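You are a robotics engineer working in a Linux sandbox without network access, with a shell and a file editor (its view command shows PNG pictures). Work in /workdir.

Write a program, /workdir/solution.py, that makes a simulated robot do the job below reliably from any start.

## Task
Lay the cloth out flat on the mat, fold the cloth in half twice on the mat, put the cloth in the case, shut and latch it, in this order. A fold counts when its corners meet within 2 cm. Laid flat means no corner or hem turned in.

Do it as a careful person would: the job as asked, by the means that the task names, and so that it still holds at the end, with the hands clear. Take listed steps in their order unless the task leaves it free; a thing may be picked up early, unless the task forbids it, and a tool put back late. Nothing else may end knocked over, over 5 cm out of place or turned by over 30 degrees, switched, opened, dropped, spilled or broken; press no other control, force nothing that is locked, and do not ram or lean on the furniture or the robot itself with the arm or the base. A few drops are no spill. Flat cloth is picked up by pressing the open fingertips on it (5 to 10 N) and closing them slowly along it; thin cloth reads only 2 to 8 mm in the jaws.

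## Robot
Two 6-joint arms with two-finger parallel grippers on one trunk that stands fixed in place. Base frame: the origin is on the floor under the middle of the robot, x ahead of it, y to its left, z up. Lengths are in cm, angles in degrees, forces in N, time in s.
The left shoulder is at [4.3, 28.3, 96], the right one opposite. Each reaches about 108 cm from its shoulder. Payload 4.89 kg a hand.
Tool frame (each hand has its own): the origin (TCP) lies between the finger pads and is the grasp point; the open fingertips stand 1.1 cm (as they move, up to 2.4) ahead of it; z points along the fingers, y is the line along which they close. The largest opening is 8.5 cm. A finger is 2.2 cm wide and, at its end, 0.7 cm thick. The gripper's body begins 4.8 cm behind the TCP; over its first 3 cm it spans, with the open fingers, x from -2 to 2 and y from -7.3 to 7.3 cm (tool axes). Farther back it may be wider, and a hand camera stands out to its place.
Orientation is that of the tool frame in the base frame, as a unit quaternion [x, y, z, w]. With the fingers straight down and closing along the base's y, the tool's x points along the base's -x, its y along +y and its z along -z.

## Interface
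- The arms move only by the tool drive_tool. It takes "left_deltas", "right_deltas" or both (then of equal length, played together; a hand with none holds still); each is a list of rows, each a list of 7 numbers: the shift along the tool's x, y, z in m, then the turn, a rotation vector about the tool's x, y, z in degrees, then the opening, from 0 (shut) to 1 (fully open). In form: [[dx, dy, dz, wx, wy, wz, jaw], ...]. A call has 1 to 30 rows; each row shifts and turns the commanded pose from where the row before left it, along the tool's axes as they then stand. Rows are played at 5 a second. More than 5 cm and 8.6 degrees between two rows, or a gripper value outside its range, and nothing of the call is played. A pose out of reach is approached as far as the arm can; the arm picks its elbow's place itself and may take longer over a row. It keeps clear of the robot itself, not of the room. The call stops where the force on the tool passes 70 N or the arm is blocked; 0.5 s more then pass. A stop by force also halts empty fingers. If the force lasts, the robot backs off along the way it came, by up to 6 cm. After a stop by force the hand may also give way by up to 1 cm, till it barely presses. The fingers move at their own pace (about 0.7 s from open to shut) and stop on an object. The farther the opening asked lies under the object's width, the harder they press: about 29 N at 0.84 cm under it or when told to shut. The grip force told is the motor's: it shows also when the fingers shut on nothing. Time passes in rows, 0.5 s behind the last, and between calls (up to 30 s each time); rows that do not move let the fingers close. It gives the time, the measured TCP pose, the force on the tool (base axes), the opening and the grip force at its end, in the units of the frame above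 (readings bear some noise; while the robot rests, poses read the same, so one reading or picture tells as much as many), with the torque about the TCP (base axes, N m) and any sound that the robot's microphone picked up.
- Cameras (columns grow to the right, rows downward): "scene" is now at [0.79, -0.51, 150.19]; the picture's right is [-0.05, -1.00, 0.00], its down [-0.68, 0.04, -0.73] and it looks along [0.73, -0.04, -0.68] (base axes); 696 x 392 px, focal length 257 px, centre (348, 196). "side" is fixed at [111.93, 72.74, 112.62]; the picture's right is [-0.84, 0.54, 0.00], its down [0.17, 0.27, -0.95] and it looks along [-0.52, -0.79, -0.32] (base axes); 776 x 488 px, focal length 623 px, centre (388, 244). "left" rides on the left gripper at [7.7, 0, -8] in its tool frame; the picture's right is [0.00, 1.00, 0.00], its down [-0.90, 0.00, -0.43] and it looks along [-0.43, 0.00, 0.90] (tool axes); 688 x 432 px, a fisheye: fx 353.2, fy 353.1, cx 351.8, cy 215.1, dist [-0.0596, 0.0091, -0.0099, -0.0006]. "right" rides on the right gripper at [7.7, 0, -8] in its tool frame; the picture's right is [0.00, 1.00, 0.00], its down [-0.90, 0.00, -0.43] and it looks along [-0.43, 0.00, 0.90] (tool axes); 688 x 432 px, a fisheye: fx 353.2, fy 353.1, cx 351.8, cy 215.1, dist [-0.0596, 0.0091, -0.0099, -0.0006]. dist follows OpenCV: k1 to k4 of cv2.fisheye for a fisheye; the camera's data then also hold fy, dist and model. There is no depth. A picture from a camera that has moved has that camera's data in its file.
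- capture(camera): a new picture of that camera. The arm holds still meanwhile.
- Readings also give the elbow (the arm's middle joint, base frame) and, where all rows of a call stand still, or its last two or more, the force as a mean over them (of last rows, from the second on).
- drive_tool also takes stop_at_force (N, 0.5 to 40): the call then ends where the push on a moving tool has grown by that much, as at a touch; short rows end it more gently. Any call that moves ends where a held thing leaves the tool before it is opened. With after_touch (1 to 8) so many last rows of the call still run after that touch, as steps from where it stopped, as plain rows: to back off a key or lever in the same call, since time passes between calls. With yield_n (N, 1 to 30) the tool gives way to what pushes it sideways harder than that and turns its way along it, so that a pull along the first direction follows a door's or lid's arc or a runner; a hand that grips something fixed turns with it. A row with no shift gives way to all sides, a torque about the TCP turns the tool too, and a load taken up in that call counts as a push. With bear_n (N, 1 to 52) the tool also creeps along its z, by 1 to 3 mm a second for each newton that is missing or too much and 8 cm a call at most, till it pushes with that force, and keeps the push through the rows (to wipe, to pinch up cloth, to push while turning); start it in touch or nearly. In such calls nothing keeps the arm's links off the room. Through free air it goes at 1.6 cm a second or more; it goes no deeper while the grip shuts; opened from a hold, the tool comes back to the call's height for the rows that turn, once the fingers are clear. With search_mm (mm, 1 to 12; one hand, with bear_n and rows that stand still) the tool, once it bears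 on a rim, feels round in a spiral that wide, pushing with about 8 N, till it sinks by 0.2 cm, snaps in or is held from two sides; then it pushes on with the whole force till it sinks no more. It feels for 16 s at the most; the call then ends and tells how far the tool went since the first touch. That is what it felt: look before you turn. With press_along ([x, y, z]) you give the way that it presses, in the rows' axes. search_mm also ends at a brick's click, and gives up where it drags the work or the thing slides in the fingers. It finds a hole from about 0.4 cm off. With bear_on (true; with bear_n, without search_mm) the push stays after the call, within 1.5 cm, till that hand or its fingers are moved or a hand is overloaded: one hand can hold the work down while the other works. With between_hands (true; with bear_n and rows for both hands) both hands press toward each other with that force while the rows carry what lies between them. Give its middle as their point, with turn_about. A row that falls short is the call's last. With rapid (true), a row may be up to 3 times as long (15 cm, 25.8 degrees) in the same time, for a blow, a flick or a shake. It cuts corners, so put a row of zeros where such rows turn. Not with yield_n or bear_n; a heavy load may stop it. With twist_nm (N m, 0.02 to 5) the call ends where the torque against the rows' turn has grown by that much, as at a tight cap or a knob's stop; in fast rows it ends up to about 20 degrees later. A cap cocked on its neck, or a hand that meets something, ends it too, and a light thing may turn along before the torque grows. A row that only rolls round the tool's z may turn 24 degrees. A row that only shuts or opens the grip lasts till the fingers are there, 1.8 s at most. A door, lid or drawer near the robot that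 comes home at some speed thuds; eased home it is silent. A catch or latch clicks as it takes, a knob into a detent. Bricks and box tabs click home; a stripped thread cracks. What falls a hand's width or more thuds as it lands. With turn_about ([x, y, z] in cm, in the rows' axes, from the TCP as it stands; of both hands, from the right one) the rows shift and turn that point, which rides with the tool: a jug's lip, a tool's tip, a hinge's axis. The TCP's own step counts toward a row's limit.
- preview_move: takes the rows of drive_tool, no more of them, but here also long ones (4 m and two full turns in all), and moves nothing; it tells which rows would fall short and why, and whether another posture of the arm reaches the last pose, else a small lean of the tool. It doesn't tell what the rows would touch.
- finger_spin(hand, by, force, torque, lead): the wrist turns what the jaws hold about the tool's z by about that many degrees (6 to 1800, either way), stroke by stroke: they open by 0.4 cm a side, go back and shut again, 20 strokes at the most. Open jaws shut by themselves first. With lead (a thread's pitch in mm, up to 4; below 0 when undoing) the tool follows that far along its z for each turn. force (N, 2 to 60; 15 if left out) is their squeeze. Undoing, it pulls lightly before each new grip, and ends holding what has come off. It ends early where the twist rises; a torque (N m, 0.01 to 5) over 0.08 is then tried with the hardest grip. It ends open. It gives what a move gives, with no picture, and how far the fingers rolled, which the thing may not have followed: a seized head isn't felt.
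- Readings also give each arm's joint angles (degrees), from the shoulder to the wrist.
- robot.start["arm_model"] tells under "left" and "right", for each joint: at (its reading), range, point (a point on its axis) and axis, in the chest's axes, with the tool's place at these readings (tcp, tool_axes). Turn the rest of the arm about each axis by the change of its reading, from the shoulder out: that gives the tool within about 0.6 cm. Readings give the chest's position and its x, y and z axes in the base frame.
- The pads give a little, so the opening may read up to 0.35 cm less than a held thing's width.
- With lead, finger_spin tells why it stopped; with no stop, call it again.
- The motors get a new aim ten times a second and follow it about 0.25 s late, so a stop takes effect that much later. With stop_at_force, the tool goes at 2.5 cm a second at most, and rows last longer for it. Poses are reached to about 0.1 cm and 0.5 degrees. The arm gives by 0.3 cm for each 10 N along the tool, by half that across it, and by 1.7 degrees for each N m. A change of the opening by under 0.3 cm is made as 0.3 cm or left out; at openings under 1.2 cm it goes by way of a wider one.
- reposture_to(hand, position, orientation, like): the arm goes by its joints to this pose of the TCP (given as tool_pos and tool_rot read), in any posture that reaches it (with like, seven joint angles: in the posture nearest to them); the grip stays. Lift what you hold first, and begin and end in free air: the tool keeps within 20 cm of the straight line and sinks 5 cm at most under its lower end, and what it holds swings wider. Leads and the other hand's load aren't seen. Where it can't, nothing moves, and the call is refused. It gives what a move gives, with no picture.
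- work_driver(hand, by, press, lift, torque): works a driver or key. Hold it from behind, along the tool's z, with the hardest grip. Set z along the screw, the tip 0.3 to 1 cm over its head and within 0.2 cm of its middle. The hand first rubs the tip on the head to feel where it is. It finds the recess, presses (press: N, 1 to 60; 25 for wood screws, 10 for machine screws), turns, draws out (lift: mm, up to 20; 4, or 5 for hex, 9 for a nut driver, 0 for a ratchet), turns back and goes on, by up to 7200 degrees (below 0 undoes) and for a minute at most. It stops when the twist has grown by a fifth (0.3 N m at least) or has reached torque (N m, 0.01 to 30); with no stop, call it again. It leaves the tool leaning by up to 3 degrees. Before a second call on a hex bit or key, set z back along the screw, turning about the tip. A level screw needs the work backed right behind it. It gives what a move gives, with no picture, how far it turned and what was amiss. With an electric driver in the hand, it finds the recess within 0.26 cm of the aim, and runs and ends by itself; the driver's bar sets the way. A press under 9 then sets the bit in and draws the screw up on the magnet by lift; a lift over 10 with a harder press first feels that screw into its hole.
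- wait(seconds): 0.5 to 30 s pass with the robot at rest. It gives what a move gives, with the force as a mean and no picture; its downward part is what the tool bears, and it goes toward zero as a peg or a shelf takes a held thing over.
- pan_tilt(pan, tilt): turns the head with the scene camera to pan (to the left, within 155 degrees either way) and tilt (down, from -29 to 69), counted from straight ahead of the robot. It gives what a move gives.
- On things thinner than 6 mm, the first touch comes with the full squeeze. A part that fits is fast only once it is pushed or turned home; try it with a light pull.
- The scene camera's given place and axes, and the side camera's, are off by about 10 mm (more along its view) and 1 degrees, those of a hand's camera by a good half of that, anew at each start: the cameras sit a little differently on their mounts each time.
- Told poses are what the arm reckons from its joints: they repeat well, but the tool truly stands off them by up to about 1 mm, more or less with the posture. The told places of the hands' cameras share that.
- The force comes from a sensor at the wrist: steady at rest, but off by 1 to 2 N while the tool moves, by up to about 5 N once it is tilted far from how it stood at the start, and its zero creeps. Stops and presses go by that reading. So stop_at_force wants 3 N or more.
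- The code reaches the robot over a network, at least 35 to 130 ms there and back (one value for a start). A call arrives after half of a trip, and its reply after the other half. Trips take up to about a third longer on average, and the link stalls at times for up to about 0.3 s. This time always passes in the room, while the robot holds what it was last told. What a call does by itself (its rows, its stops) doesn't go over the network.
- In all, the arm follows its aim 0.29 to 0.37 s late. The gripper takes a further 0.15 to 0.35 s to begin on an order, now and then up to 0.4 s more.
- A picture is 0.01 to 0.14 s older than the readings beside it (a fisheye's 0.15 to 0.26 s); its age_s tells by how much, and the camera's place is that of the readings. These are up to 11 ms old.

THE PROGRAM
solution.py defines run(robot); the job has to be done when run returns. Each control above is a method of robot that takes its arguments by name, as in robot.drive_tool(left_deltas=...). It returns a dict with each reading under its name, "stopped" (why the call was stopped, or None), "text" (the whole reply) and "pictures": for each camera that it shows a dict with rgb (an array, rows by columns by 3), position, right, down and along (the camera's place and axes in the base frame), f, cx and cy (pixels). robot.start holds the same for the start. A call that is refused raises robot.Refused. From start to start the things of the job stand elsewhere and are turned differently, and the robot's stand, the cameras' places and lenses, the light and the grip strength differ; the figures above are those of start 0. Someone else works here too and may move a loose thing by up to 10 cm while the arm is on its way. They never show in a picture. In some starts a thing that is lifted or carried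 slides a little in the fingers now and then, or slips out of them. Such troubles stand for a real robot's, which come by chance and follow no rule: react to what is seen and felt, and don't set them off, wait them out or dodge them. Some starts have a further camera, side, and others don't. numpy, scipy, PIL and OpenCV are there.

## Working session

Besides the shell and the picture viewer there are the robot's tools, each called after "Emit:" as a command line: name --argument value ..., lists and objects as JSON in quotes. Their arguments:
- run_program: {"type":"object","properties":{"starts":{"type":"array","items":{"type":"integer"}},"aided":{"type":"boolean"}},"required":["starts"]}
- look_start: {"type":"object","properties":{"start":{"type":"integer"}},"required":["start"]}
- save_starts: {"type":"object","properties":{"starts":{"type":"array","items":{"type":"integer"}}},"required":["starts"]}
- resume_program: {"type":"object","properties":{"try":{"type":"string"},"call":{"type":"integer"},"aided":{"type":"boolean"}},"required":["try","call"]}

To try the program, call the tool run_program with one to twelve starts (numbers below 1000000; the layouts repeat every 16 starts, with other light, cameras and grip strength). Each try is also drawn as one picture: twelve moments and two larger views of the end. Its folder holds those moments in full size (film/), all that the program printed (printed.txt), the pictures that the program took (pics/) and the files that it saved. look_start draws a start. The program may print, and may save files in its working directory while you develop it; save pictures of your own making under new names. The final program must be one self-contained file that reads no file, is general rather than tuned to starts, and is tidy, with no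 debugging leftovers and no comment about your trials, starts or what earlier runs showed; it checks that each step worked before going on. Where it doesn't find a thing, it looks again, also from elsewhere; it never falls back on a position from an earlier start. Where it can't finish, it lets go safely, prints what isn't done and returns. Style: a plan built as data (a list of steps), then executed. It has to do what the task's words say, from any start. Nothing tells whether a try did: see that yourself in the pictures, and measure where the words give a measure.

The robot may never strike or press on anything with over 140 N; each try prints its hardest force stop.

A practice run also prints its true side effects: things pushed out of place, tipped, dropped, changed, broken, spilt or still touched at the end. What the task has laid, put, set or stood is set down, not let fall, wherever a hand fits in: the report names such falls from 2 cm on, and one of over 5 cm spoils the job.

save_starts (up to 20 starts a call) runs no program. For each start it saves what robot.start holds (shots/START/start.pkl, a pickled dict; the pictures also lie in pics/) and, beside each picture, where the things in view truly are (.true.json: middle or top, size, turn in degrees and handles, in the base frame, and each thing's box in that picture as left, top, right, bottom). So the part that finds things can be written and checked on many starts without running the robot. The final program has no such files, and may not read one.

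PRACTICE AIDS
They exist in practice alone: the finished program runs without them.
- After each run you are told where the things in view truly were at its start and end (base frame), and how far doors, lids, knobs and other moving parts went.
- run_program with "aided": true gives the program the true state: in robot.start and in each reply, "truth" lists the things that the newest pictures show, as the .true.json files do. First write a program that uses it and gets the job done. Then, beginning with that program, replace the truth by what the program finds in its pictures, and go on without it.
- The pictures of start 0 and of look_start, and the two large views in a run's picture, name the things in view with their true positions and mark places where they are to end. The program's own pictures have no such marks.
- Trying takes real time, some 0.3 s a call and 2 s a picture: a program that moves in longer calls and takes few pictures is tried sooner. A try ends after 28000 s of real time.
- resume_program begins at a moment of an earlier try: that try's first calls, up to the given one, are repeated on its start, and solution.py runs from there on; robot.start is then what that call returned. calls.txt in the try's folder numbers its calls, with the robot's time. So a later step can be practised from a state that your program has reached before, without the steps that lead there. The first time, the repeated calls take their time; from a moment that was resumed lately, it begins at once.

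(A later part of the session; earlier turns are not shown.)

```bash
cd /workdir; grep -v "  view\|saved" runs/105_start133/log.txt | awk -F'[][ s]+' '$3>=620 && $3<=790' | cut -c1-260 | head -70
```

```text
[294 622s]   drive  l [ 77.8   8.1  78.2 -93.1   0.1   0.1] w0.00 F[-0.1  0.   0.1] | r [ 76.3 -14.8  78.1  87.   -0.2   0. ] w0.00 F[-0.3  0.3  0.2]  
[295 623s]   drive  l [ 77.6   8.   74.5 -93.1   0.1   0.1] w0.00 F[-0.3 -0.3  0.1] | r [ 76.4 -14.8  74.6  87.   -0.2   0. ] w0.00 F[-0.5  0.7  0.6]  
[296 625s]   drive {'bear_n': 7, 'bear_on': True} l [ 77.6   8.   74.2 -93.1   0.2   0.2] w0.00 F[-1.6  0.1  6. ] | r [ 76.4 -14.8  74.2  87.   -0.2   0. ] w0.00 F[-1.5  0.   5.7]  
[297 629s]   drive {'bear_n': 7, 'bear_on': True} l [ 64.3   8.4  74.  -90.2   0.3  -0.2] w0.00 F[ 1.9 -0.1  7.6] | r [ 64.2 -14.7  74.   89.8   0.2   0.1] w0.00 F[1.6 0.5 7. ]  
[298 630s]   drive  l [ 64.1   8.4  78.6 -90.2  -0.   -0.2] w0.00 F[-0.6 -0.1 -1. ] | r [ 64.1 -14.7  78.7  89.8   0.2   0.1] w0.00 F[ 0.2  0.3 -0.4]  
[299 633s]   drive  l [ 57.6   8.5  78.3 -90.3  65.   -0.5] w5.04 F[1.1 1.6 0.8] | r [ 57.6 -14.6  78.3  89.6  64.8  -0.6] w5.04 F[-1.2 -0.4  0.7]  
[302 633s] TRUE cloth at brink [[61.0, -16.4, 74.4], [86.7, -15.0, 74.3], [89.1, 10.4, 74.3], [62.0, 10.3, 72.7]] top 75.0 d01,12,23,30,02,13=[25.7 25.5 27.1 26.8 38.8 35.4] open 0.99
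[302 633s] places [  8.33 -14.76] [  8.33 -14.46] [2.  1.9] brink [63.18  0.07]
[303 639s]   drive  l [ 64.8   8.4  78.2 -89.8  -0.    0.3] w0.00 F[-0.1  0.3  0.2] | r [ 64.7 -14.3  78.2  90.3   0.1  -0.2] w0.00 F[-0.1  0.5  0.1]  
[304 640s]   drive  l [ 64.9   8.4  74.7 -89.9  -0.    0.3] w0.00 F[ 0.1 -0.3 -0.5] | r [ 64.9 -14.4  74.6  89.9   0.    0.2] w0.00 F[-0.2  0.7  1. ]  
[305 643s]   drive {'bear_n': 7, 'bear_on': True} l [ 64.9   8.4  74.  -89.8   0.2   0.3] w0.00 F[-0.5  0.5  5.8] | r [ 64.9 -14.4  74.   90.    0.    0. ] w0.00 F[-0.7 -0.1  5.4]  
[306 644s]   drive {'bear_n': 7, 'bear_on': True} l [ 64.5   8.3  74.1 -90.4   0.4  -0.2] w0.00 F[ 1.5 -0.1  5.8] | r [ 64.4 -14.4  74.   90.    0.1   0.1] w0.00 F[2.  0.1 6.4]  
[307 645s]   drive  l [ 64.4   8.4  78.7 -90.3   0.2  -0.2] w0.00 F[-0.2  0.1 -0.7] | r [ 64.3 -14.4  78.7  90.   -0.1   0.1] w0.00 F[-0.1  1.2 -0.3]  
[308 648s]   drive  l [ 57.7   8.4  78.4 -90.3  64.7  -0.4] w4.99 F[0.8 1.5 0.8] | r [ 57.6 -14.3  78.4  89.4  65.1  -0.4] w5.04 F[-2.2  0.1  0.3]  
[311 648s] TRUE cloth at brink [[60.5, -16.3, 73.8], [86.3, -15.0, 74.3], [88.7, 10.4, 74.3], [61.9, 10.3, 72.4]] top 75.0 d01,12,23,30,02,13=[25.8 25.5 26.9 26.7 38.8 35.2] open 0.98
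[311 648s] places [  8.33 -14.46] [  8.33 -14.57] [2.4 2.6] brink [63.18  0.07]
[312 651s]   drive  l [ 65.    8.4  72.9 -89.7  65.2   0.3] w6.80 F[0.2 1.7 0.5] | r [ 64.9 -14.5  72.8  90.2  65.1  -0.1] w6.85 F[-2.9  0.9  0.2]  
[313 654s]   drive  l [ 64.9   8.4  76.7 -90.2  64.7  -0.2] w6.80 F[0.1 1.4 0.6] | r [ 64.9 -14.5  76.8  90.   64.8   0.2] w6.85 F[-2.5  0.   0.1]  
[314 654s] TRUE cloth brushed [[61.7, -16.3, 76.1], [86.3, -15.0, 74.3], [88.7, 10.4, 74.3], [61.3, 10.3, 74.6]] top 76.1 d01,12,23,30,02,13=[24.7 25.5 27.4 26.6 38.  35.6] open 0.98
[315 656s]   drive  l [ 62.7   8.4  74.3 -90.1  65.2  -0.2] w0.16 F[0.9 2.1 0.8] | r [ 62.7 -14.4  74.4  89.6  65.1  -0.1] w0.16 F[-1.  -0.2  2.7]  
[315 656s] FACE [0.16, 0.16] [array([62.75,  8.44, 74.29]), array([ 62.69, -14.44,  74.4 ])]
[315 656s] TRUE cloth face [[60.5, -16.4, 75.4], [86.1, -15.0, 74.3], [88.5, 10.5, 74.3], [60.9, 10.1, 75.1]] top 75.4 d01,12,23,30,02,13=[25.7 25.6 27.6 26.5 38.8 35.6] open 0.97
[316 657s]   drive  l [ 63.2   8.3  76.7 -90.1  64.7  -0.3] w0.16 F[0.3 1.5 0.5] | r [ 63.1 -14.5  76.5  90.   64.8  -0.3] w0.16 F[-2.2  0.7 -0.7]  
[317 662s]   drive  l [102.6  11.3 101.8 -90.2  38.2   0.2] w0.16 F[ 0.5  0.9 -0.5] | r [102.6 -11.5 101.7  89.7  38.2  -0.2] w0.16 F[-1.8 -0.3  0. ]  
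[318 664s]   drive {'stop_at_force': 3.0} l [102.6  12.  101.7 -90.3  38.3   0.1] w0.16 F[ 0.5 -0.6 -0.1] | r [102.6 -12.2 101.7  89.8  38.2  -0.1] w0.16 F[-1.6  2.2 -0.1] stopped in row 7 (right hand): the force on the tool changed by as much as was asked; th
[318 664s] STRETCHED 24.2 0.16 0.16
[320 670s]   drive  l [ 72.6  11.9  75.6 -90.2  47.7  -0.4] w0.16 F[1.3 2.  0.2] | r [ 72.6 -11.9  75.6  90.   47.6  -0.1] w0.16 F[-0.9  0.7 -0.1]  
[321 672s]   drive  l [ 72.6  11.9  75.6 -90.3  47.8  -0.4] w1.57 F[1.3 1.8 0. ] | r [ 72.6 -11.9  75.6  90.   48.1  -0.2] w1.57 F[-1.1  0.   0.1]  
[322 674s]   drive  l [ 67.6  12.   80.6 -90.3  47.8  -0.4] w1.57 F[ 0.7  1.3 -0.3] | r [ 67.6 -11.9  80.6  90.   48.1  -0.2] w1.57 F[-1.6 -0.1  0.2]  
[323 679s]   drive  l [ 78.1  13.  110.1   0.1  -0.1   0.2] w8.51 F[-0.6  0.  -1.2] | r [ 78.2 -13.  110.1  -0.1  -0.1   0.1] w8.51 F[-0.3  0.3 -0.1]  
[326 679s] TRUE cloth look [[70.1, -13.7, 74.9], [96.1, -12.3, 74.3], [98.5, 13.1, 74.3], [70.7, 13.7, 74.3]] top 75.0 d01,12,23,30,02,13=[26.  25.5 27.8 27.4 39.1 36.3] open 1.00
[326 679s] area 754
[326 679s] flat? [27.28 27.47 27.34 27.25] [38.85 38.46] gaps [0.12 0.22 1.84 0.11] hem 1.29 over -1.6
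[326 679s] hem? [ 71.01  13.64  70.61 -13.69] 27.3 bulge 0.3
[326 679s] CHOOSE ['opened', 'away', 'ironed', 'toward'] 1.03 True 1
[327 684s]   drive  l [ 49.9  46.9 109.1  -0.    0.1   0. ] w8.51 F[ 0.3 -0.2 -0.4] | r [ 78.2 -13.  110.1  -0.1  -0.1   0.2] w8.51 F[-0.3  0.2  0. ]  
[328 688s]   drive  l [ 49.9  46.9 109.   -0.    0.1   0. ] w8.51 F[-0.1  0.1 -0.2] | r [93.6 -9.8 78.2 43.8  5.9  5.3] w0.00 F[-0.3  0.6  0.4]  
[329 690s]   drive  l [ 49.9  46.9 109.   -0.    0.1   0. ] w8.51 F[-0.2  0.2 -0.2] | r [93.7 -9.8 74.8 43.8  5.2  4.7] w0.00 F[-0.5  0.8 -0.1]  
[330 692s]   drive {'bear_n': 7} l [ 49.9  46.9 109.1  -0.    0.1   0. ] w8.51 F[-0.2  0.1 -0.4] | r [93.8 -9.8 74.3 43.8  5.2  4.6] w0.00 F[-2.1 -1.   4.9]  
[331 694s]   drive {'bear_n': 7} l [ 49.9  46.9 109.1  -0.    0.1   0. ] w8.51 F[-0.3  0.1 -0.3] | r [ 95.7 -11.7  73.7  44.    4.9   5.2] w6.00 F[-2.6  3.6  6.3]  
[332 696s]   drive  l [ 49.9  46.9 109.   -0.    0.    0. ] w8.51 F[ 0.3 -0.2 -0.4] | r [ 95.8 -11.8  78.3  44.1   8.8   5.8] w5.76 F[-0.3  0.6 -1.6]  
[333 701s]   drive  l [ 78.1  13.  110.3  -0.    0.    0. ] w8.51 F[-0.6  0.2 -0.1] | r [ 78.1 -13.  110.2   0.2   0.1   0.5] w8.51 F[-0.2  0.4 -1.1]  
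[336 701s] TRUE cloth look [[71.6, -14.9, 74.7], [96.8, -14.0, 74.3], [99.7, 11.1, 74.3], [72.0, 12.8, 74.3]] top 76.3 d01,12,23,30,02,13=[25.2 25.3 27.8 27.7 38.3 36.5] open 0.97
[336 701s] area 732
[336 701s] flat? [27.24 25.86 26.97 27.51] [38.02 38.04] gaps [0.19 0.32 0.13 0.24] hem 0.98 over -1.9
[336 701s] hem? [ 72.03  12.74  71.64 -14.88] 27.6 bulge 0.3
[336 701s] CHOOSE ['opened', 'away', 'ironed', 'toward', 'ironed'] 1.0 True 0
[337 707s]   drive  l [ 75.7  10.4  78.2 -90.3  -0.   -0.2] w0.00 F[-0.1 -0.3  0. ] | r [ 75.4 -12.9  78.2  88.9  -0.2   0. ] w0.00 F[0.  0.3 0.3]  
[338 708s]   drive  l [ 75.7  10.4  74.6 -91.   -0.1  -0.1] w0.00 F[ 0.5  0.1 -0.2] | r [ 75.3 -12.8  74.5  89.4   0.1  -0.1] w0.00 F[-0.3  0.7  0.8]  
[339 711s]   drive {'bear_n': 7, 'bear_on': True} l [ 75.7  10.4  74.2 -91.   -0.   -0.2] w0.00 F[-1.   0.4  5.8] | r [ 75.4 -12.8  74.2  89.2   0.1  -0.1] w0.00 F[-1.2 -0.   5.9]  
[340 714s]   drive {'bear_n': 7, 'bear_on': True} l [ 64.3  10.7  74.  -90.4   0.5   0.2] w0.00 F[ 2.6 -0.3  6.2] | r [ 65.8 -12.9  74.   88.9   3.1   0.1] w0.00 F[39.9  1.9  6. ]  
[341 715s]   drive  l [ 64.2  10.8  78.7 -90.4   0.1   0.2] w0.00 F[-0.1  0.  -1. ] | r [ 65.6 -13.   78.3  88.9   2.5  -0.1] w0.00 F[36.8  1.2 -9.1]  
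[342 718s]   drive  l [ 57.6  10.7  78.4 -89.5  64.9   0.3] w4.99 F[1.3 1.6 0.9] | r [ 56.3 -12.8  78.6  90.9  62.3   1.3] w5.04 F[-2.2  0.9  0.1]  
[343 719s]   drive  l [ 57.7  10.7  78.3 -90.5  64.9  -0.2] w4.99 F[0.9 2.  0.6] | r [ 57.5 -12.8  78.2  90.1  65.   -0.3] w4.99 F[-2.   0.1  0. ]  
[346 719s] TRUE cloth at brink [[66.8, -13.6, 75.3], [91.0, -14.9, 74.3], [90.7, 11.9, 74.3], [63.1, 11.0, 74.0]] top 76.1 d01,12,23,30,02,13=[24.3 26.8 27.6 24.9 35.  38.1] open 0.91
[346 719s] places [ 10.64 -12.88] [  8.85 -11.17] [ 0.2  -3.39] brink [63.18  0.07]
[347 726s]   drive  l [ 66.2   8.9  78.2 -82.5   0.2  -0.3] w0.00 F[-0.3 -0.5  0.3] | r [ 68.9 -11.1  78.2  97.5  -0.    0.2] w0.00 F[-0.3  0.4  0.7]  
[348 727s]   drive  l [ 66.1   8.9  74.6 -82.5  -0.3   0.2] w0.00 F[-0.2 -0.3  0.1] | r [ 68.8 -11.1  74.5  97.5  -0.    0.2] w0.00 F[-0.2  0.1  0.2]  
[349 729s]   drive {'bear_n': 7, 'bear_on': True} l [ 66.2   8.9  74.  -82.5  -0.2   0.2] w0.00 F[-0.6  0.1  5.7] | r [ 68.8 -11.2  74.2  97.5   0.   -0.3] w0.00 F[-1.7  0.4  6.2]  
[350 731s]   drive {'bear_n': 7, 'bear_on': True} l [ 64.5   8.9  74.  -90.    0.2   0.1] w0.00 F[2.5 0.3 7.5] | r [ 64.5 -11.1  74.   89.8   0.4   0.2] w0.00 F[3.4 0.5 5.1]  
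[351 732s]   drive  l [ 64.3   8.9  78.7 -90.    0.    0.2] w0.00 F[-0.3 -0.1 -0.9] | r [ 64.3 -11.1  78.6  89.8   0.    0.2] w0.00 F[-0.1  0.9  0. ]  
[352 735s]   drive  l [ 57.7   8.9  78.3 -91.3  65.   -2.3] w4.99 F[1.  1.1 1.2] | r [ 57.6 -11.1  78.3  90.9  65.    1.7] w4.99 F[-2.3  0.4  0.3]  
[355 735s] TRUE cloth at brink [[64.5, -13.5, 74.8], [91.3, -14.4, 74.3], [89.1, 12.6, 74.3], [62.0, 10.3, 73.2]] top 75.8 d01,12,23,30,02,13=[26.8 27.1 27.2 24.  35.9 38.3] open 0.93
[355 735s] places [  8.85 -11.17] [  8.45 -11.46] [ 1.4 -2. ] brink [63.18  0.07]
[356 742s]   drive  l [ 65.2   8.5  78.1 -82.9   0.1  -0.1] w0.00 F[ 0.3  0.1 -0.1] | r [ 67.7 -11.4  78.1  96.9   0.1   0.1] w0.00 F[-0.1  0.4  0. ]  
[357 743s]   drive  l [ 65.3   8.5  74.5 -82.6   0.    0. ] w0.00 F[ 0.  -0.2 -0.8] | r [ 67.8 -11.4  74.5  97.4  -0.4   0.2] w0.00 F[-0.1  0.4  0.4]  
[358 745s]   drive {'bear_n': 7, 'bear_on': True} l [ 65.3   8.5  74.  -82.6   0.2   0. ] w0.00 F[-1.3  0.6  5.8] | r [ 67.8 -11.4  74.1  97.3  -0.2  -0. ] w0.00 F[-1.8  0.3  5.9]  
[359 747s]   drive {'bear_n': 7, 'bear_on': True} l [ 64.6   8.5  74.  -89.9   0.4  -0.1] w0.00 F[2.5 0.1 7.1] | r [ 64.6 -11.4  74.   89.9   0.6   0.1] w0.00 F[5.2 0.7 7.2]  
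[360 748s]   drive  l [ 64.4   8.5  78.7 -89.9   0.1  -0.1] w0.00 F[-0.3 -0.2 -1.5] | r [ 64.3 -11.4  78.6  89.8   0.    0. ] w0.00 F[-0.2  0.  -0.6]  
[361 751s]   drive  l [ 57.6   8.6  78.3 -91.5  64.5  -2.5] w4.99 F[0.9 1.7 0.8] | r [ 57.6 -11.4  78.3  90.9  64.9   1.8] w5.04 F[-2.2  0.3 -0.1]  
```

```bash
cd /workdir; grep -v "  view\|saved" runs/105_start128/log.txt | awk -F'[][ s]+' '$3>=590 && $3<=725' | cut -c1-260 | head -80
```

```text
[293 593s]   drive  l [ 49.9  47.  109.1   0.1   0.1  -0.1] w8.52 F[1.2 0.3 0.4] | r [ 76.9 -59.6 110.1   0.3   0.1  -0.2] w8.52 F[0.7 0.2 1.3]  
[296 597s]   drive  l [ 49.9  47.  109.1   0.1   0.1  -0.1] w8.52 F[0.9 0.3 0.6] | r [ 74.8 -47.8 110.3  -0.1  -0.2   0. ] w8.52 F[ 1.7 -0.5  0.9]  
[298 597s] TRUE cloth look [[82.7, -39.5, 74.6], [82.7, -39.7, 74.5], [83.7, -40.1, 75.0], [83.4, -39.3, 74.6]] top 76.3 d01,12,23,30,02,13=[0.2 1.2 0.9 0.7 1.2 0.8] open 0.28
[298 597s] area 203
[298 597s] flat? [15.15 13.8  14.24 13.46] [19.79 20.28] gaps [0.57 0.6  0.29 0.49] hem 0.42 over 35.6
[298 597s] CHOOSE [] 0.27 False 0
[299 603s]   drive  l [ 49.9  47.  109.1   0.1   0.1  -0.1] w8.52 F[0.8 0.1 0.2] | r [ 76.3 -45.3  83.8 -90.2  -0.2   0.1] w4.36 F[2.1 0.  1.4]  
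[300 605s]   drive  l [ 49.9  47.  109.1   0.1   0.1  -0.1] w8.52 F[0.7 0.3 0.2] | r [ 76.3 -45.2  74.5 -90.1   0.3   0.2] w4.36 F[ 1.5 -0.4  1.3]  
[301 607s]   drive {'bear_n': 10, 'bear_on': True} l [ 49.9  47.  109.1   0.1   0.1  -0.1] w8.52 F[0.9 0.2 0.4] | r [ 76.3 -45.2  74.3 -90.    0.4   0.1] w4.36 F[ 0.7 -0.1  8.3]  
[301 607s]   landed [(np.float64(0.48), [0.09, 0.23, 0.02])]
[302 612s]   drive {'bear_n': 10, 'bear_on': True} l [ 49.9  47.  109.1   0.1   0.1  -0.1] w8.52 F[1.  0.4 0.5] | r [ 76.3 -45.3  74.5 -90.4   0.    0. ] w0.20 F[ 0.3  0.2 10. ]  
[303 613s]   drive  l [ 49.9  47.  109.1   0.1   0.1  -0.1] w8.52 F[1.  0.5 0.3] | r [ 76.2 -45.2  75.6 -90.4   0.    0. ] w0.20 F[ 1.2 -0.2  1. ]  
[303 613s] GRIP [('right', 0, 4.3, array([ 76.2, -45.2]), 0.2, True)]
[304 620s]   drive  l [ 49.9  47.  109.1   0.1   0.1  -0.1] w8.52 F[0.8 0.2 0.2] | r [ 82.    0.1  84.4 -90.4   0.    0. ] w0.20 F[ 1.9 -0.4  1.1]  
[305 621s]   drive  l [ 49.9  47.  109.1   0.1   0.1  -0.1] w8.52 F[1.2 0.4 0.5] | r [ 85.2  -0.   78.1 -90.4  -0.2   0. ] w0.20 F[ 1.7 -0.6  0.9]  
[306 623s]   drive  l [ 49.9  47.  109.1   0.1   0.1  -0.1] w8.52 F[0.9 0.2 0.6] | r [ 85.2   0.   78.1 -90.4   0.    0. ] w3.00 F[ 1.8 -0.5  1. ]  
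[307 625s]   drive  l [ 49.9  47.  109.1   0.1   0.1  -0.1] w8.52 F[0.9 0.2 0.4] | r [ 85.2   0.   85.1 -90.4   0.6   0.6] w3.00 F[1.9 0.1 0.2]  
[308 627s]   drive  l [ 49.9  47.  109.1   0.1   0.1  -0.1] w8.52 F[0.8 0.2 0.5] | r [ 85.2   0.1 103.2 -90.4  10.6   5.6] w3.00 F[ 1.5 -0.1  0.7]  
[309 631s]   drive  l [ 73.1  12.9 110.    0.1  -0.1   0.2] w8.52 F[1.3 0.2 0.7] | r [ 73.  -13.  110.1  -0.3  -0.   -0.2] w8.52 F[ 1.2 -0.3  0.7]  
[312 631s] TRUE cloth look [[69.5, -3.7, 74.3], [75.0, -2.1, 74.3], [86.0, 5.5, 74.3], [77.2, 4.6, 74.3]] top 81.3 d01,12,23,30,02,13=[ 5.7 13.4  8.8 11.3 18.9  7.1] open 0.31
[312 631s] area 236
[312 631s] flat? [22.6  11.29 19.9  12.08] [27.16 20.86] gaps [1.5  2.36 2.33 0.7 ] hem 1.8 over -3.2
[312 631s] CHOOSE ['fetched'] 0.32 False 0
[313 637s]   drive  l [ 73.1  12.9 110.    0.1  -0.1   0.1] w8.52 F[0.8 0.1 0.1] | r [ 50.1 -47.1 109.    0.3   0.2  -0.1] w8.52 F[ 1.3 -0.5  0.5]  
[314 642s]   drive  l [ 86.2   2.9  83.9 -96.3  -0.2   0. ] w7.00 F[0.5 0.5 0.8] | r [ 50.1 -47.1 109.    0.3   0.2  -0.2] w8.52 F[1.9 0.6 0.5]  
[316 642s] TURN 45
[317 645s]   drive  l [ 85.8   3.   74.6 -95.9   0.2  -0. ] w4.32 F[ 0.7 -1.   1.7] | r [ 50.1 -47.1 109.    0.3   0.2  -0.1] w8.52 F[1.8 0.5 0.6]  
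[318 648s]   drive {'bear_n': 10, 'bear_on': True} l [ 85.9   3.   74.  -95.9   0.2   0.1] w4.36 F[-0.2  0.8  7. ] | r [ 50.1 -47.1 109.    0.3   0.2  -0.1] w8.52 F[1.8 0.4 0.4]  
[318 648s]   landed [(np.float64(0.19), [0.0, 0.24, 0.0])]
[319 656s]   drive {'bear_n': 10, 'bear_on': True} l [ 85.8   3.   74.3 -96.    0.5  -0.2] w0.24 F[ 1.5 -1.3 10. ] | r [ 50.1 -47.1 109.    0.3   0.2  -0.1] w8.52 F[2.  0.3 0.5]  
[320 657s]   drive  l [ 85.7   3.   75.3 -95.9  -0.   -0.3] w0.20 F[1.1 0.1 0.4] | r [ 50.1 -47.1 109.    0.3   0.2  -0.1] w8.52 F[2.  0.4 0.5]  
[320 657s] GRIP [('left', 0, 4.3, array([85.8,  3. ]), 0.2, True)]
[321 660s]   drive  l [ 85.8   2.9  96.2 -95.9   6.7  -3.5] w0.00 F[ 0.8 -0.1  0.1] | r [ 50.1 -47.1 109.    0.3   0.2  -0.1] w8.52 F[1.6 0.  0.7] stopped in row 8 (left hand): the held thing left the tool; the commanded pose is now the  
[322 662s]   drive  l [ 74.1 -13.  111.2 -90.2  11.9  -9.2] w0.00 F[0.7 0.1 0.2] | r [ 50.1 -47.1 109.    0.3   0.2  -0.2] w8.52 F[1.5 0.2 0.2]  
[322 662s] TROUBLE the cloth slipped out of the fingers
[323 667s]   drive  l [ 49.7  46.9 108.9   0.2  -0.2  -0.3] w0.00 F[0.5 0.1 0.6] | r [ 50.1 -47.1 109.    0.3   0.2  -0.1] w8.52 F[ 1.5 -0.1  0.6]  
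[323 667s] STEP lay the cloth out flat
[327 674s]   drive  l [ 78.6  11.1 110.1   0.2  -0.1   0.2] w8.48 F[0.7 0.7 0.7] | r [ 80.5 -15.8 110.1  -0.2   0.1   0.1] w8.52 F[ 1.8 -0.1  0.3]  
[330 674s] TRUE cloth look [[69.7, -4.3, 74.3], [74.8, -3.1, 74.3], [84.4, 4.3, 74.3], [77.2, 4.6, 74.3]] top 81.4 d01,12,23,30,02,13=[ 5.2 12.1  7.2 11.6 17.   8.1] open 0.31
[330 674s] area 227
[330 674s] flat? [19.62 10.96 20.4  12.62] [26.02 19.97] gaps [1.32 0.78 1.22 1.06] hem 1.25 over -3.9
[330 674s] CHOOSE [] 0.31 False 0
[331 679s]   drive  l [ 78.6  11.1 110.1   0.2  -0.    0.1] w8.48 F[0.2 0.7 0.8] | r [ 50.  -47.1 109.3   0.3  -0.1  -0.1] w8.52 F[2.  0.4 0.4]  
[332 682s]   drive  l [79.6  1.9 83.9 10.6  0.1  0. ] w7.00 F[0.3 0.4 1.1] | r [ 50.1 -47.1 109.3   0.3  -0.2  -0.2] w8.52 F[1.6 0.1 0.2]  
[334 682s] TURN 45
[335 685s]   drive  l [79.4  1.8 74.5 10.6 -0.   0.1] w4.28 F[1.6 0.4 1.7] | r [ 50.1 -47.1 109.3   0.3  -0.2  -0.2] w8.52 F[1.5 0.  0.2]  
[336 688s]   drive {'bear_n': 10, 'bear_on': True} l [79.4  1.8 74.1 10.6  0.2  0. ] w4.32 F[0.8 0.8 6.8] | r [ 50.  -47.1 109.3   0.3  -0.2  -0.2] w8.52 F[1.5 0.1 0.1]  
[336 688s]   landed [(np.float64(0.29), [-0.06, 0.09, 0.02])]
[337 691s]   drive {'bear_n': 10, 'bear_on': True} l [79.2  1.7 74.4 10.8 -0.6 -0.1] w0.68 F[-2.9  0.9  9.2] | r [ 50.  -47.1 109.3   0.3  -0.2  -0.2] w8.52 F[1.5 0.  0.2]  
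[338 692s]   drive  l [79.2  1.8 75.5 10.7 -0.6 -0.1] w0.32 F[1.2 0.5 0.5] | r [ 50.1 -47.1 109.3   0.3  -0.2  -0.2] w8.52 F[1.5 0.1 0.1]  
[338 692s] GRIP [('left', 0, 4.3, array([79.3,  1.8]), 0.32, True)]
[339 694s]   drive  l [79.4  1.7 74.6 10.7  0.  -0.1] w0.32 F[0.5 0.3 0.9] | r [ 50.1 -47.1 109.3   0.3  -0.2  -0.2] w8.52 F[ 1.8  0.  -0.1]  
[340 697s]   drive {'bear_n': 8} l [79.3  1.7 74.1 10.7  0.2  0. ] w4.36 F[-0.2  0.1  7.4] | r [ 50.  -47.1 109.3   0.3  -0.2  -0.2] w8.52 F[1.5 0.1 0. ]  
[341 698s]   drive  l [79.3  1.8 78.8 10.7  0.1  0. ] w4.36 F[0.4 0.6 0.6] | r [ 50.1 -47.1 109.3   0.3  -0.2  -0.2] w8.52 F[1.4 0.  0. ]  
[342 700s]   drive  l [ 80.1   2.5  83.8 -34.2   0.1   0.1] w7.04 F[0.2 0.6 0.6] | r [ 50.1 -47.1 109.3   0.3  -0.2  -0.2] w8.52 F[1.5 0.4 0.2]  
[344 700s] TURN 0
[345 704s]   drive  l [ 80.7   2.4  74.6 -34.1   0.1   0.1] w4.36 F[0.4 0.3 1.5] | r [ 50.1 -47.1 109.3   0.3  -0.2  -0.2] w8.52 F[1.5 0.  0.1]  
[346 706s]   drive {'bear_n': 10, 'bear_on': True} l [ 80.7   2.3  74.1 -34.4   0.2  -0.2] w4.40 F[0.4 0.7 6.3] | r [ 50.  -47.1 109.3   0.3  -0.2  -0.2] w8.52 F[ 1.5 -0.   0.1]  
[346 706s]   landed [(np.float64(0.24), [-0.11, 0.07, 0.0])]
[347 715s]   drive {'bear_n': 10, 'bear_on': True} l [ 80.8   2.3  74.4 -34.6  -0.2   0.1] w0.32 F[ 0.4 -0.7  9.6] | r [ 50.  -47.1 109.3   0.3  -0.2  -0.2] w8.52 F[1.5 0.2 0.1]  
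[348 716s]   drive  l [ 80.7   2.4  75.4 -34.6  -0.2   0.1] w0.28 F[0.5 0.3 0.3] | r [ 50.1 -47.1 109.3   0.3  -0.2  -0.2] w8.52 F[ 1.4  0.1 -0.1]  
[348 716s] GRIP [('left', 0, 4.3, array([80.7,  2.4]), 0.28, True)]
[349 718s]   drive  l [ 80.6   2.1 101.1 -35.4   1.6  -0.7] w0.00 F[ 0.7  0.6 -0.1] | r [ 50.1 -47.1 109.3   0.3  -0.2  -0.2] w8.52 F[1.  0.4 0.4] stopped in row 9 (left hand): the held thing left the tool; the commanded pose is now the  
[350 722s]   drive  l [ 74.1 -13.  111.2 -90.   11.5  -9.6] w0.00 F[0.5 0.  0.1] | r [ 50.  -47.1 109.3   0.3  -0.2  -0.2] w8.52 F[0.8 0.2 0.5]  
[350 722s] TROUBLE the cloth slipped out of the fingers
```

```bash
cd /workdir; grep -v "  view\|saved" runs/105_start131/log.txt | awk -F'[][ s]+' '$3>=245 && $3<=285' | cut -c1-420 | head -30; grep -l "force on the tool pass\|70 N" runs/10[2-5]_start*/log.txt; grep -h "did not get through" runs/10[2-5]_start*/log.txt | cut -c1-200 | sort | cut -d' ' -f3- | sort | uniq -c
```

```text
[124 249s]   drive  l [ 90.8   9.1  75.7 -89.9   0.1  -4.1] w0.20 F[-0.5 -1.9  0. ] | r [90.7 -9.1 75.6 89.9  0.   3.9] w0.20 F[0.1 2.4 0.4]  
[125 251s]   drive  l [ 90.8   9.2  75.8 -89.8   0.2  -3.9] w3.00 F[-0.3 -0.8 -0.2] | r [90.7 -9.1 75.7 89.9 -0.1  3.8] w0.20 F[0.4 0.8 0.4]  
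[126 253s]   drive  l [ 90.8   9.1  82.7 -89.8   1.8  -4.9] w3.00 F[-0.3  0.  -0.1] | r [90.7 -9.1 75.7 89.9 -0.1  3.8] w0.20 F[ 0.6 -0.1  0.5]  
[127 254s]   drive  l [ 90.8   9.1  82.7 -89.8   1.8  -4.9] w3.00 F[-0.3 -0.1 -0.2] | r [90.7 -9.1 75.7 89.9 -0.1  3.8] w3.00 F[ 0.8 -0.1  0.2]  
[128 256s]   drive  l [ 90.8   9.1  82.7 -89.8   1.8  -4.9] w3.00 F[-0.3  0.2 -0.1] | r [90.7 -9.1 82.7 89.9  1.9  4.7] w3.00 F[ 0.6  0.9 -0.3]  
[129 261s]   drive  l [ 73.   13.  110.1  -0.1   0.5   0.1] w8.48 F[-0.3 -0.1 -0.1] | r [ 73.1 -13.  110.1   0.2   0.1  -0.2] w8.48 F[ 0.5  0.3 -0.2]  
[132 261s] TRUE cloth look [[94.0, -10.9, 74.9], [94.6, 11.8, 76.3], [67.6, 13.3, 74.3], [73.2, -9.4, 74.5]] top 77.4 d01,12,23,30,02,13=[22.8 27.1 23.4 20.9 35.8 30.2] open 0.73
[132 261s] area 560
[132 261s] flat? [27.67 22.2  20.68 24.25] [35.47 31.08] gaps [1.18 0.53 1.48 0.13] hem 2.75 over -1.7
[132 261s] hem? [ 67.66  13.35  73.39 -10.04] 24.1 bulge 0.7
[132 261s] CHOOSE ['opened'] 0.77 True 0
[133 268s]   drive  l [ 71.9  10.3  78.  -75.2   0.2  -1. ] w0.00 F[0.  0.  0.3] | r [ 76.1  -5.1  78.1 104.5  -0.4   1.3] w0.00 F[ 0.6 -0.1 -0.2]  
[134 269s]   drive  l [ 71.9  10.3  74.6 -75.2   0.2  -1. ] w0.00 F[-0.4  0.   0.3] | r [ 76.3  -5.1  75.3 104.5  -0.    1.6] w0.00 F[ 0.7  0.8 13.4]  
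[135 270s]   drive  l [ 72.   10.3  74.5 -75.2   0.2  -1. ] w0.00 F[-0.2 -0.3  0.1] | r [ 76.1  -5.4  74.3 105.   -0.6   1.2] w0.00 F[-0.6  0.   1. ] stopped in row 1 (right hand): the force on the tool passed its limit at 70 N (the reading 
[135 270s] TROUBLE a hand did not get through (stopped in row 1 (right hand): the force on the tool passed its limit at 70 N (the readings are from after the stop); the commanded pose is now the measured one)
[136 276s]   drive  l [ 50.   47.  109.2  -0.    0.   -0.2] w0.00 F[-0.1 -0.1 -0.3] | r [ 76.1  -5.4  74.3 105.   -0.4   1.2] w0.00 F[ 0.3 -0.8  0.2]  
[137 281s]   drive  l [ 50.   47.  109.2   0.2   0.1  -0.2] w0.00 F[-0.2  0.   0. ] | r [ 50.1 -47.1 109.    0.2   0.3   0.3] w0.00 F[0.5 0.7 0.4]  
[137 281s] STEP lay the cloth out flat
runs/102_start84/log.txt
runs/104_start119/log.txt
runs/104_start124/log.txt
runs/105_start128/log.txt
runs/105_start131/log.txt
      1 RELEASE a hand did not get through (stopped in row 7 (left hand): the held thing left the tool; the commanded pose is now the measured one)
     12 TROUBLE a hand did not get through (fell short)
      1 TROUBLE a hand did not get through (stopped in row 1 (right hand): the force on the tool passed its limit at 70 N (the readings are from after the stop); the commanded pose is now the measu
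      1 TROUBLE a hand did not get through (stopped in row 14 (left hand): the held thing left the tool; the commanded pose is now the measured one)
      1 TROUBLE a hand did not get through (stopped in row 20 (right hand): the held thing left the tool; the commanded pose is now the measured one)
      1 TROUBLE a hand did not get through (stopped in row 23 (left hand): the force on the tool passed its limit at 71 N (the readings are from after the stop); the commanded pose is now the measu
      2 TROUBLE a hand did not get through (stopped in row 6 (left hand): the force on the tool passed its limit at 70 N (the readings are from after the stop); the commanded pose is now the measur
      1 TROUBLE a hand did not get through (stopped in row 7 (right hand): the force on the tool passed its limit at 70 N (the readings are from after the stop); the commanded pose is now the measu
      1 TROUBLE a hand did not get through (stopped in row 7 (right hand): the held thing left the tool; the commanded pose is now the measured one)
```

```bash
cd /workdir; for r in 102_start84 104_start119 104_start124 105_start128; do echo == $r; grep -v "  view\|saved" runs/$r/log.txt | grep -B7 -A2 "drive.*passed its limit" | cut -c1-230; done
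```

```text
== 102_start84
[423 870s] GRIP [('right', 0, 4.3, array([79.1, 10.2]), 0.36, True)]
[424 874s]   drive  l [ 61.2   9.8  98.4 -90.2  -0.1  -2. ] w0.28 F[-0.1 -0.2  0. ] | r [61.2 -9.7 98.4 89.5  0.3  2.2] w0.24 F[ 1.6  0.9 -0.4]  
[425 876s]   drive {'stop_at_force': 3.0} l [ 61.2  11.7  98.4 -90.2  -0.1  -2.2] w0.28 F[ 0.3 -1.8 -0.2] | r [ 61.1 -11.6  98.4  89.5   0.1   2.2] w0.24 F[0.6 1.5 0.4] stopped in row 11 (left hand): the force on the tool changed 
[425 876s] STRETCHED 23.2 0.28 0.24
[427 881s]   drive  l [ 87.9  11.4  75.6 -90.2   0.    0.2] w0.28 F[-0.8 -1.3  0.5] | r [ 87.8 -11.3  75.5  90.   -0.2   0. ] w0.24 F[0.1 1.5 0.3]  
[428 883s]   drive  l [ 87.9  11.4  75.5 -90.3   0.    0. ] w2.95 F[-0.6 -1.2  0.1] | r [ 87.8 -11.3  75.6  90.   -0.2   0. ] w0.24 F[0.3 1.1 0.4]  
[429 884s]   drive  l [ 87.9  11.4  82.6 -90.3   0.    0. ] w2.95 F[-0.5 -2.6 -1.7] | r [ 87.8 -11.3  75.6  90.   -0.1   0.1] w0.24 F[0.4 1.9 1.1]  
[430 886s]   drive  l [ 87.3  10.   93.  -91.9   2.7  -3.1] w8.53 F[-0.4  0.1  0.1] | r [ 88.  -10.7  76.4  90.    0.7   0.7] w0.20 F[ 0.5  0.  -0.3] stopped in row 6 (left hand): the force on the tool passed its limit at 70 N (th
[430 886s] TROUBLE a hand did not get through (stopped in row 6 (left hand): the force on the tool passed its limit at 70 N (the readings are from after the stop); the commanded pose is now the measured one)
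[431 891s]   drive  l [ 50.   47.  109.1  -0.1  -0.1   0.1] w8.53 F[ 0.9 -0.8 -0.5] | r [ 88.  -10.7  76.4  90.    0.6   0.8] w0.20 F[ 0.8  0.3 -0.5]  
== 104_start119
[366 824s]   drive  l [  57.7   18.7   74.5 -100.2   63.9  -19.7] w0.20 F[ 0.3 -3.4  3.9] | r [57.8  9.2 74.5 99.7 63.3 19.4] w0.20 F[ 0.1 -0.5  3.9]  
[366 824s] FACE [0.2, 0.2] [array([57.73, 18.67, 74.54]), array([57.8 ,  9.24, 74.53])]
[366 824s] TRUE cloth face [[82.8, 7.8, 74.2], [55.6, 8.6, 75.5], [55.4, 7.5, 75.6], [82.2, 7.6, 74.2]] top 75.6 d01,12,23,30,02,13=[27.2  1.1 26.8  0.6 27.4 26.7] open 0.51
[367 825s]   drive  l [ 58.2  18.7  76.5 -99.3  62.6 -18.9] w0.20 F[-1.2 -3.7 -2.6] | r [ 58.1   9.3  76.4 100.   62.7  19.2] w0.20 F[-1.4 -0.5 -1.5]  
[368 829s]   drive  l [ 68.6  -9.5 102.6 -90.2   0.1 -15.4] w0.20 F[-1.   0.3 -1.3] | r [ 68.6 -18.7 102.6  90.1  -0.2  15.6] w0.20 F[-0.9  0.2 -0.8]  
[369 833s]   drive  l [ 53.2  -9.3  93.7 -87.8 -14.6 -15.9] w0.20 F[-1.1  0.8 -0.6] | r [ 53.3 -18.7  93.6  87.8 -14.5  15.6] w0.20 F[-0.3 -0.2 -0.5]  
[370 833s] TRUE cloth hanging [[52.6, -20.1, 68.5], [53.9, -19.3, 96.0], [54.0, -20.4, 96.0], [53.2, -19.6, 68.5]] top 96.0 d01,12,23,30,02,13=[27.5  1.1 27.5  0.8 27.5 27.5] open 0.06
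[371 838s]   drive  l [ 87.5 -10.3  77.3 -89.9   7.6 -15.2] w0.16 F[-20.   -0.3  -4. ] | r [ 90.6 -18.7  79.1  90.4  -2.2  15.4] w0.16 F[-2.2  1.  -1. ] stopped in row 23 (left hand): the force on the tool passed its limit at 71 N
[371 838s] TROUBLE a hand did not get through (stopped in row 23 (left hand): the force on the tool passed its limit at 71 N (the readings are from after the stop); the commanded pose is now the measured one)
[372 840s]   drive  l [ 87.5 -10.2  98.4 -89.7  17.9 -20.7] w0.00 F[-1.1 -0.4 -1.7] | r [ 90.6 -18.8  98.7  90.6   4.4  17.5] w0.16 F[-0.2 -0.2 -1. ] stopped in row 7 (left hand): the held thing left the tool; the commanded pose i
== 104_start124
[153 308s] GRIP [('right', 0, 4.3, array([76. , 15.2]), 0.15, True)]
[154 312s]   drive  l [ 62.2  16.1  98.3 -89.8  -0.2  -1.2] w0.24 F[-0.2 -0.7  0.4] | r [62.3 -4.  98.2 90.2 -0.   1.3] w0.15 F[1.  1.3 0.6]  
[155 315s]   drive {'stop_at_force': 3.0} l [ 62.2  19.1  98.3 -89.8  -0.2  -1.3] w0.24 F[-0.3 -2.8  0. ] | r [62.3 -7.  98.3 90.2 -0.   1.5] w0.15 F[0.6 2.8 0.3] stopped in row 15 (left hand): the force on the tool changed by as 
[155 315s] STRETCHED 26.1 0.24 0.15
[157 322s]   drive  l [ 87.9  18.7  75.7 -90.3   0.2  -0. ] w0.24 F[-0.1 -1.9  0.8] | r [87.8 -6.9 75.7 89.8  0.   0. ] w0.15 F[ 0.9  2.2 -0.3]  
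[158 324s]   drive  l [ 87.9  18.7  75.7 -90.3   0.2  -0. ] w3.04 F[-0.2 -1.6 -0.1] | r [87.8 -6.9 75.7 89.8  0.2 -0. ] w0.15 F[1. 2. 0.]  
[159 325s]   drive  l [ 87.8  18.7  82.7 -90.4   0.1  -0.1] w3.04 F[ 0.  -3.1 -1.3] | r [87.8 -6.9 75.7 89.8  0.1  0.1] w0.15 F[1.3 3.  0.8]  
[160 327s]   drive  l [ 87.5  18.1  93.5 -91.8   1.   -1.3] w8.51 F[0.2 0.2 0.3] | r [88.  -6.1 76.6 89.8  0.6  1.1] w0.20 F[0.6 1.  0.3] stopped in row 6 (left hand): the force on the tool passed its limit at 70 N (the readings 
[160 327s] TROUBLE a hand did not get through (stopped in row 6 (left hand): the force on the tool passed its limit at 70 N (the readings are from after the stop); the commanded pose is now the measured one)
[161 332s]   drive  l [ 49.8  46.7 109.    0.3   0.5  -0.2] w8.51 F[ 0.8 -1.  -1.1] | r [88.  -6.1 76.5 89.8  0.7  1.3] w0.20 F[1.7 0.6 0.7]  
== 105_start128
[462 976s] TURN 45
[463 979s]   drive  l [ 74.1  28.7  75.8 -90.1   0.6  -0.4] w0.20 F[ 1.5 -0.1  1.1] | r [ 86.6   5.9  74.7 -23.   11.2  -4.9] w4.32 F[ 3.1 -0.2  3.5]  
[464 981s]   drive {'bear_n': 10, 'bear_on': True} l [ 74.1  28.7  75.8 -90.1   0.6  -0.4] w0.20 F[ 1.7 -0.2  1. ] | r [ 86.6   5.9  74.2 -23.1  10.9  -5. ] w4.36 F[ 0.8 -0.2  7.1]  
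[464 981s]   landed [(np.float64(0.39), [-0.14, 0.41, -0.04])]
[465 986s]   drive {'bear_n': 10, 'bear_on': True} l [ 74.1  28.7  75.8 -90.1   0.6  -0.4] w0.20 F[ 1.4 -0.4  1.2] | r [ 86.6   5.7  74.4 -23.2  11.6  -4.4] w0.16 F[-1.  -1.9 10.3]  
[466 988s]   drive  l [ 74.1  28.7  75.8 -90.1   0.6  -0.4] w0.20 F[ 1.6 -0.2  1.2] | r [ 86.6   5.9  75.3 -23.2  11.6  -4.2] w0.16 F[2.  0.1 0.1]  
[466 988s] GRIP [('right', 0, 4.3, array([86.5,  5.9]), 0.16, True)]
[467 989s]   drive  l [ 72.   26.5  83.1 -90.2   0.2  -0.5] w0.20 F[1.4 0.9 1.3] | r [83.   2.9 80.9 -5.5 11.2 -3.5] w0.00 F[0.3 1.7 0.7] stopped in row 7 (right hand): the force on the tool passed its limit at 70 N (the reading 
[467 989s] TROUBLE a hand did not get through (stopped in row 7 (right hand): the force on the tool passed its limit at 70 N (the readings are from after the stop); the commanded pose is now the measured one)
[468 995s]   drive  l [ 72.   26.4  82.9 -90.    0.2  -0.5] w0.20 F[ 1.7 -0.4  0.7] | r [ 50.4 -47.2 109.4  -0.1  -0.7   0. ] w0.00 F[ 1.5 -0.2  0.3]  
```

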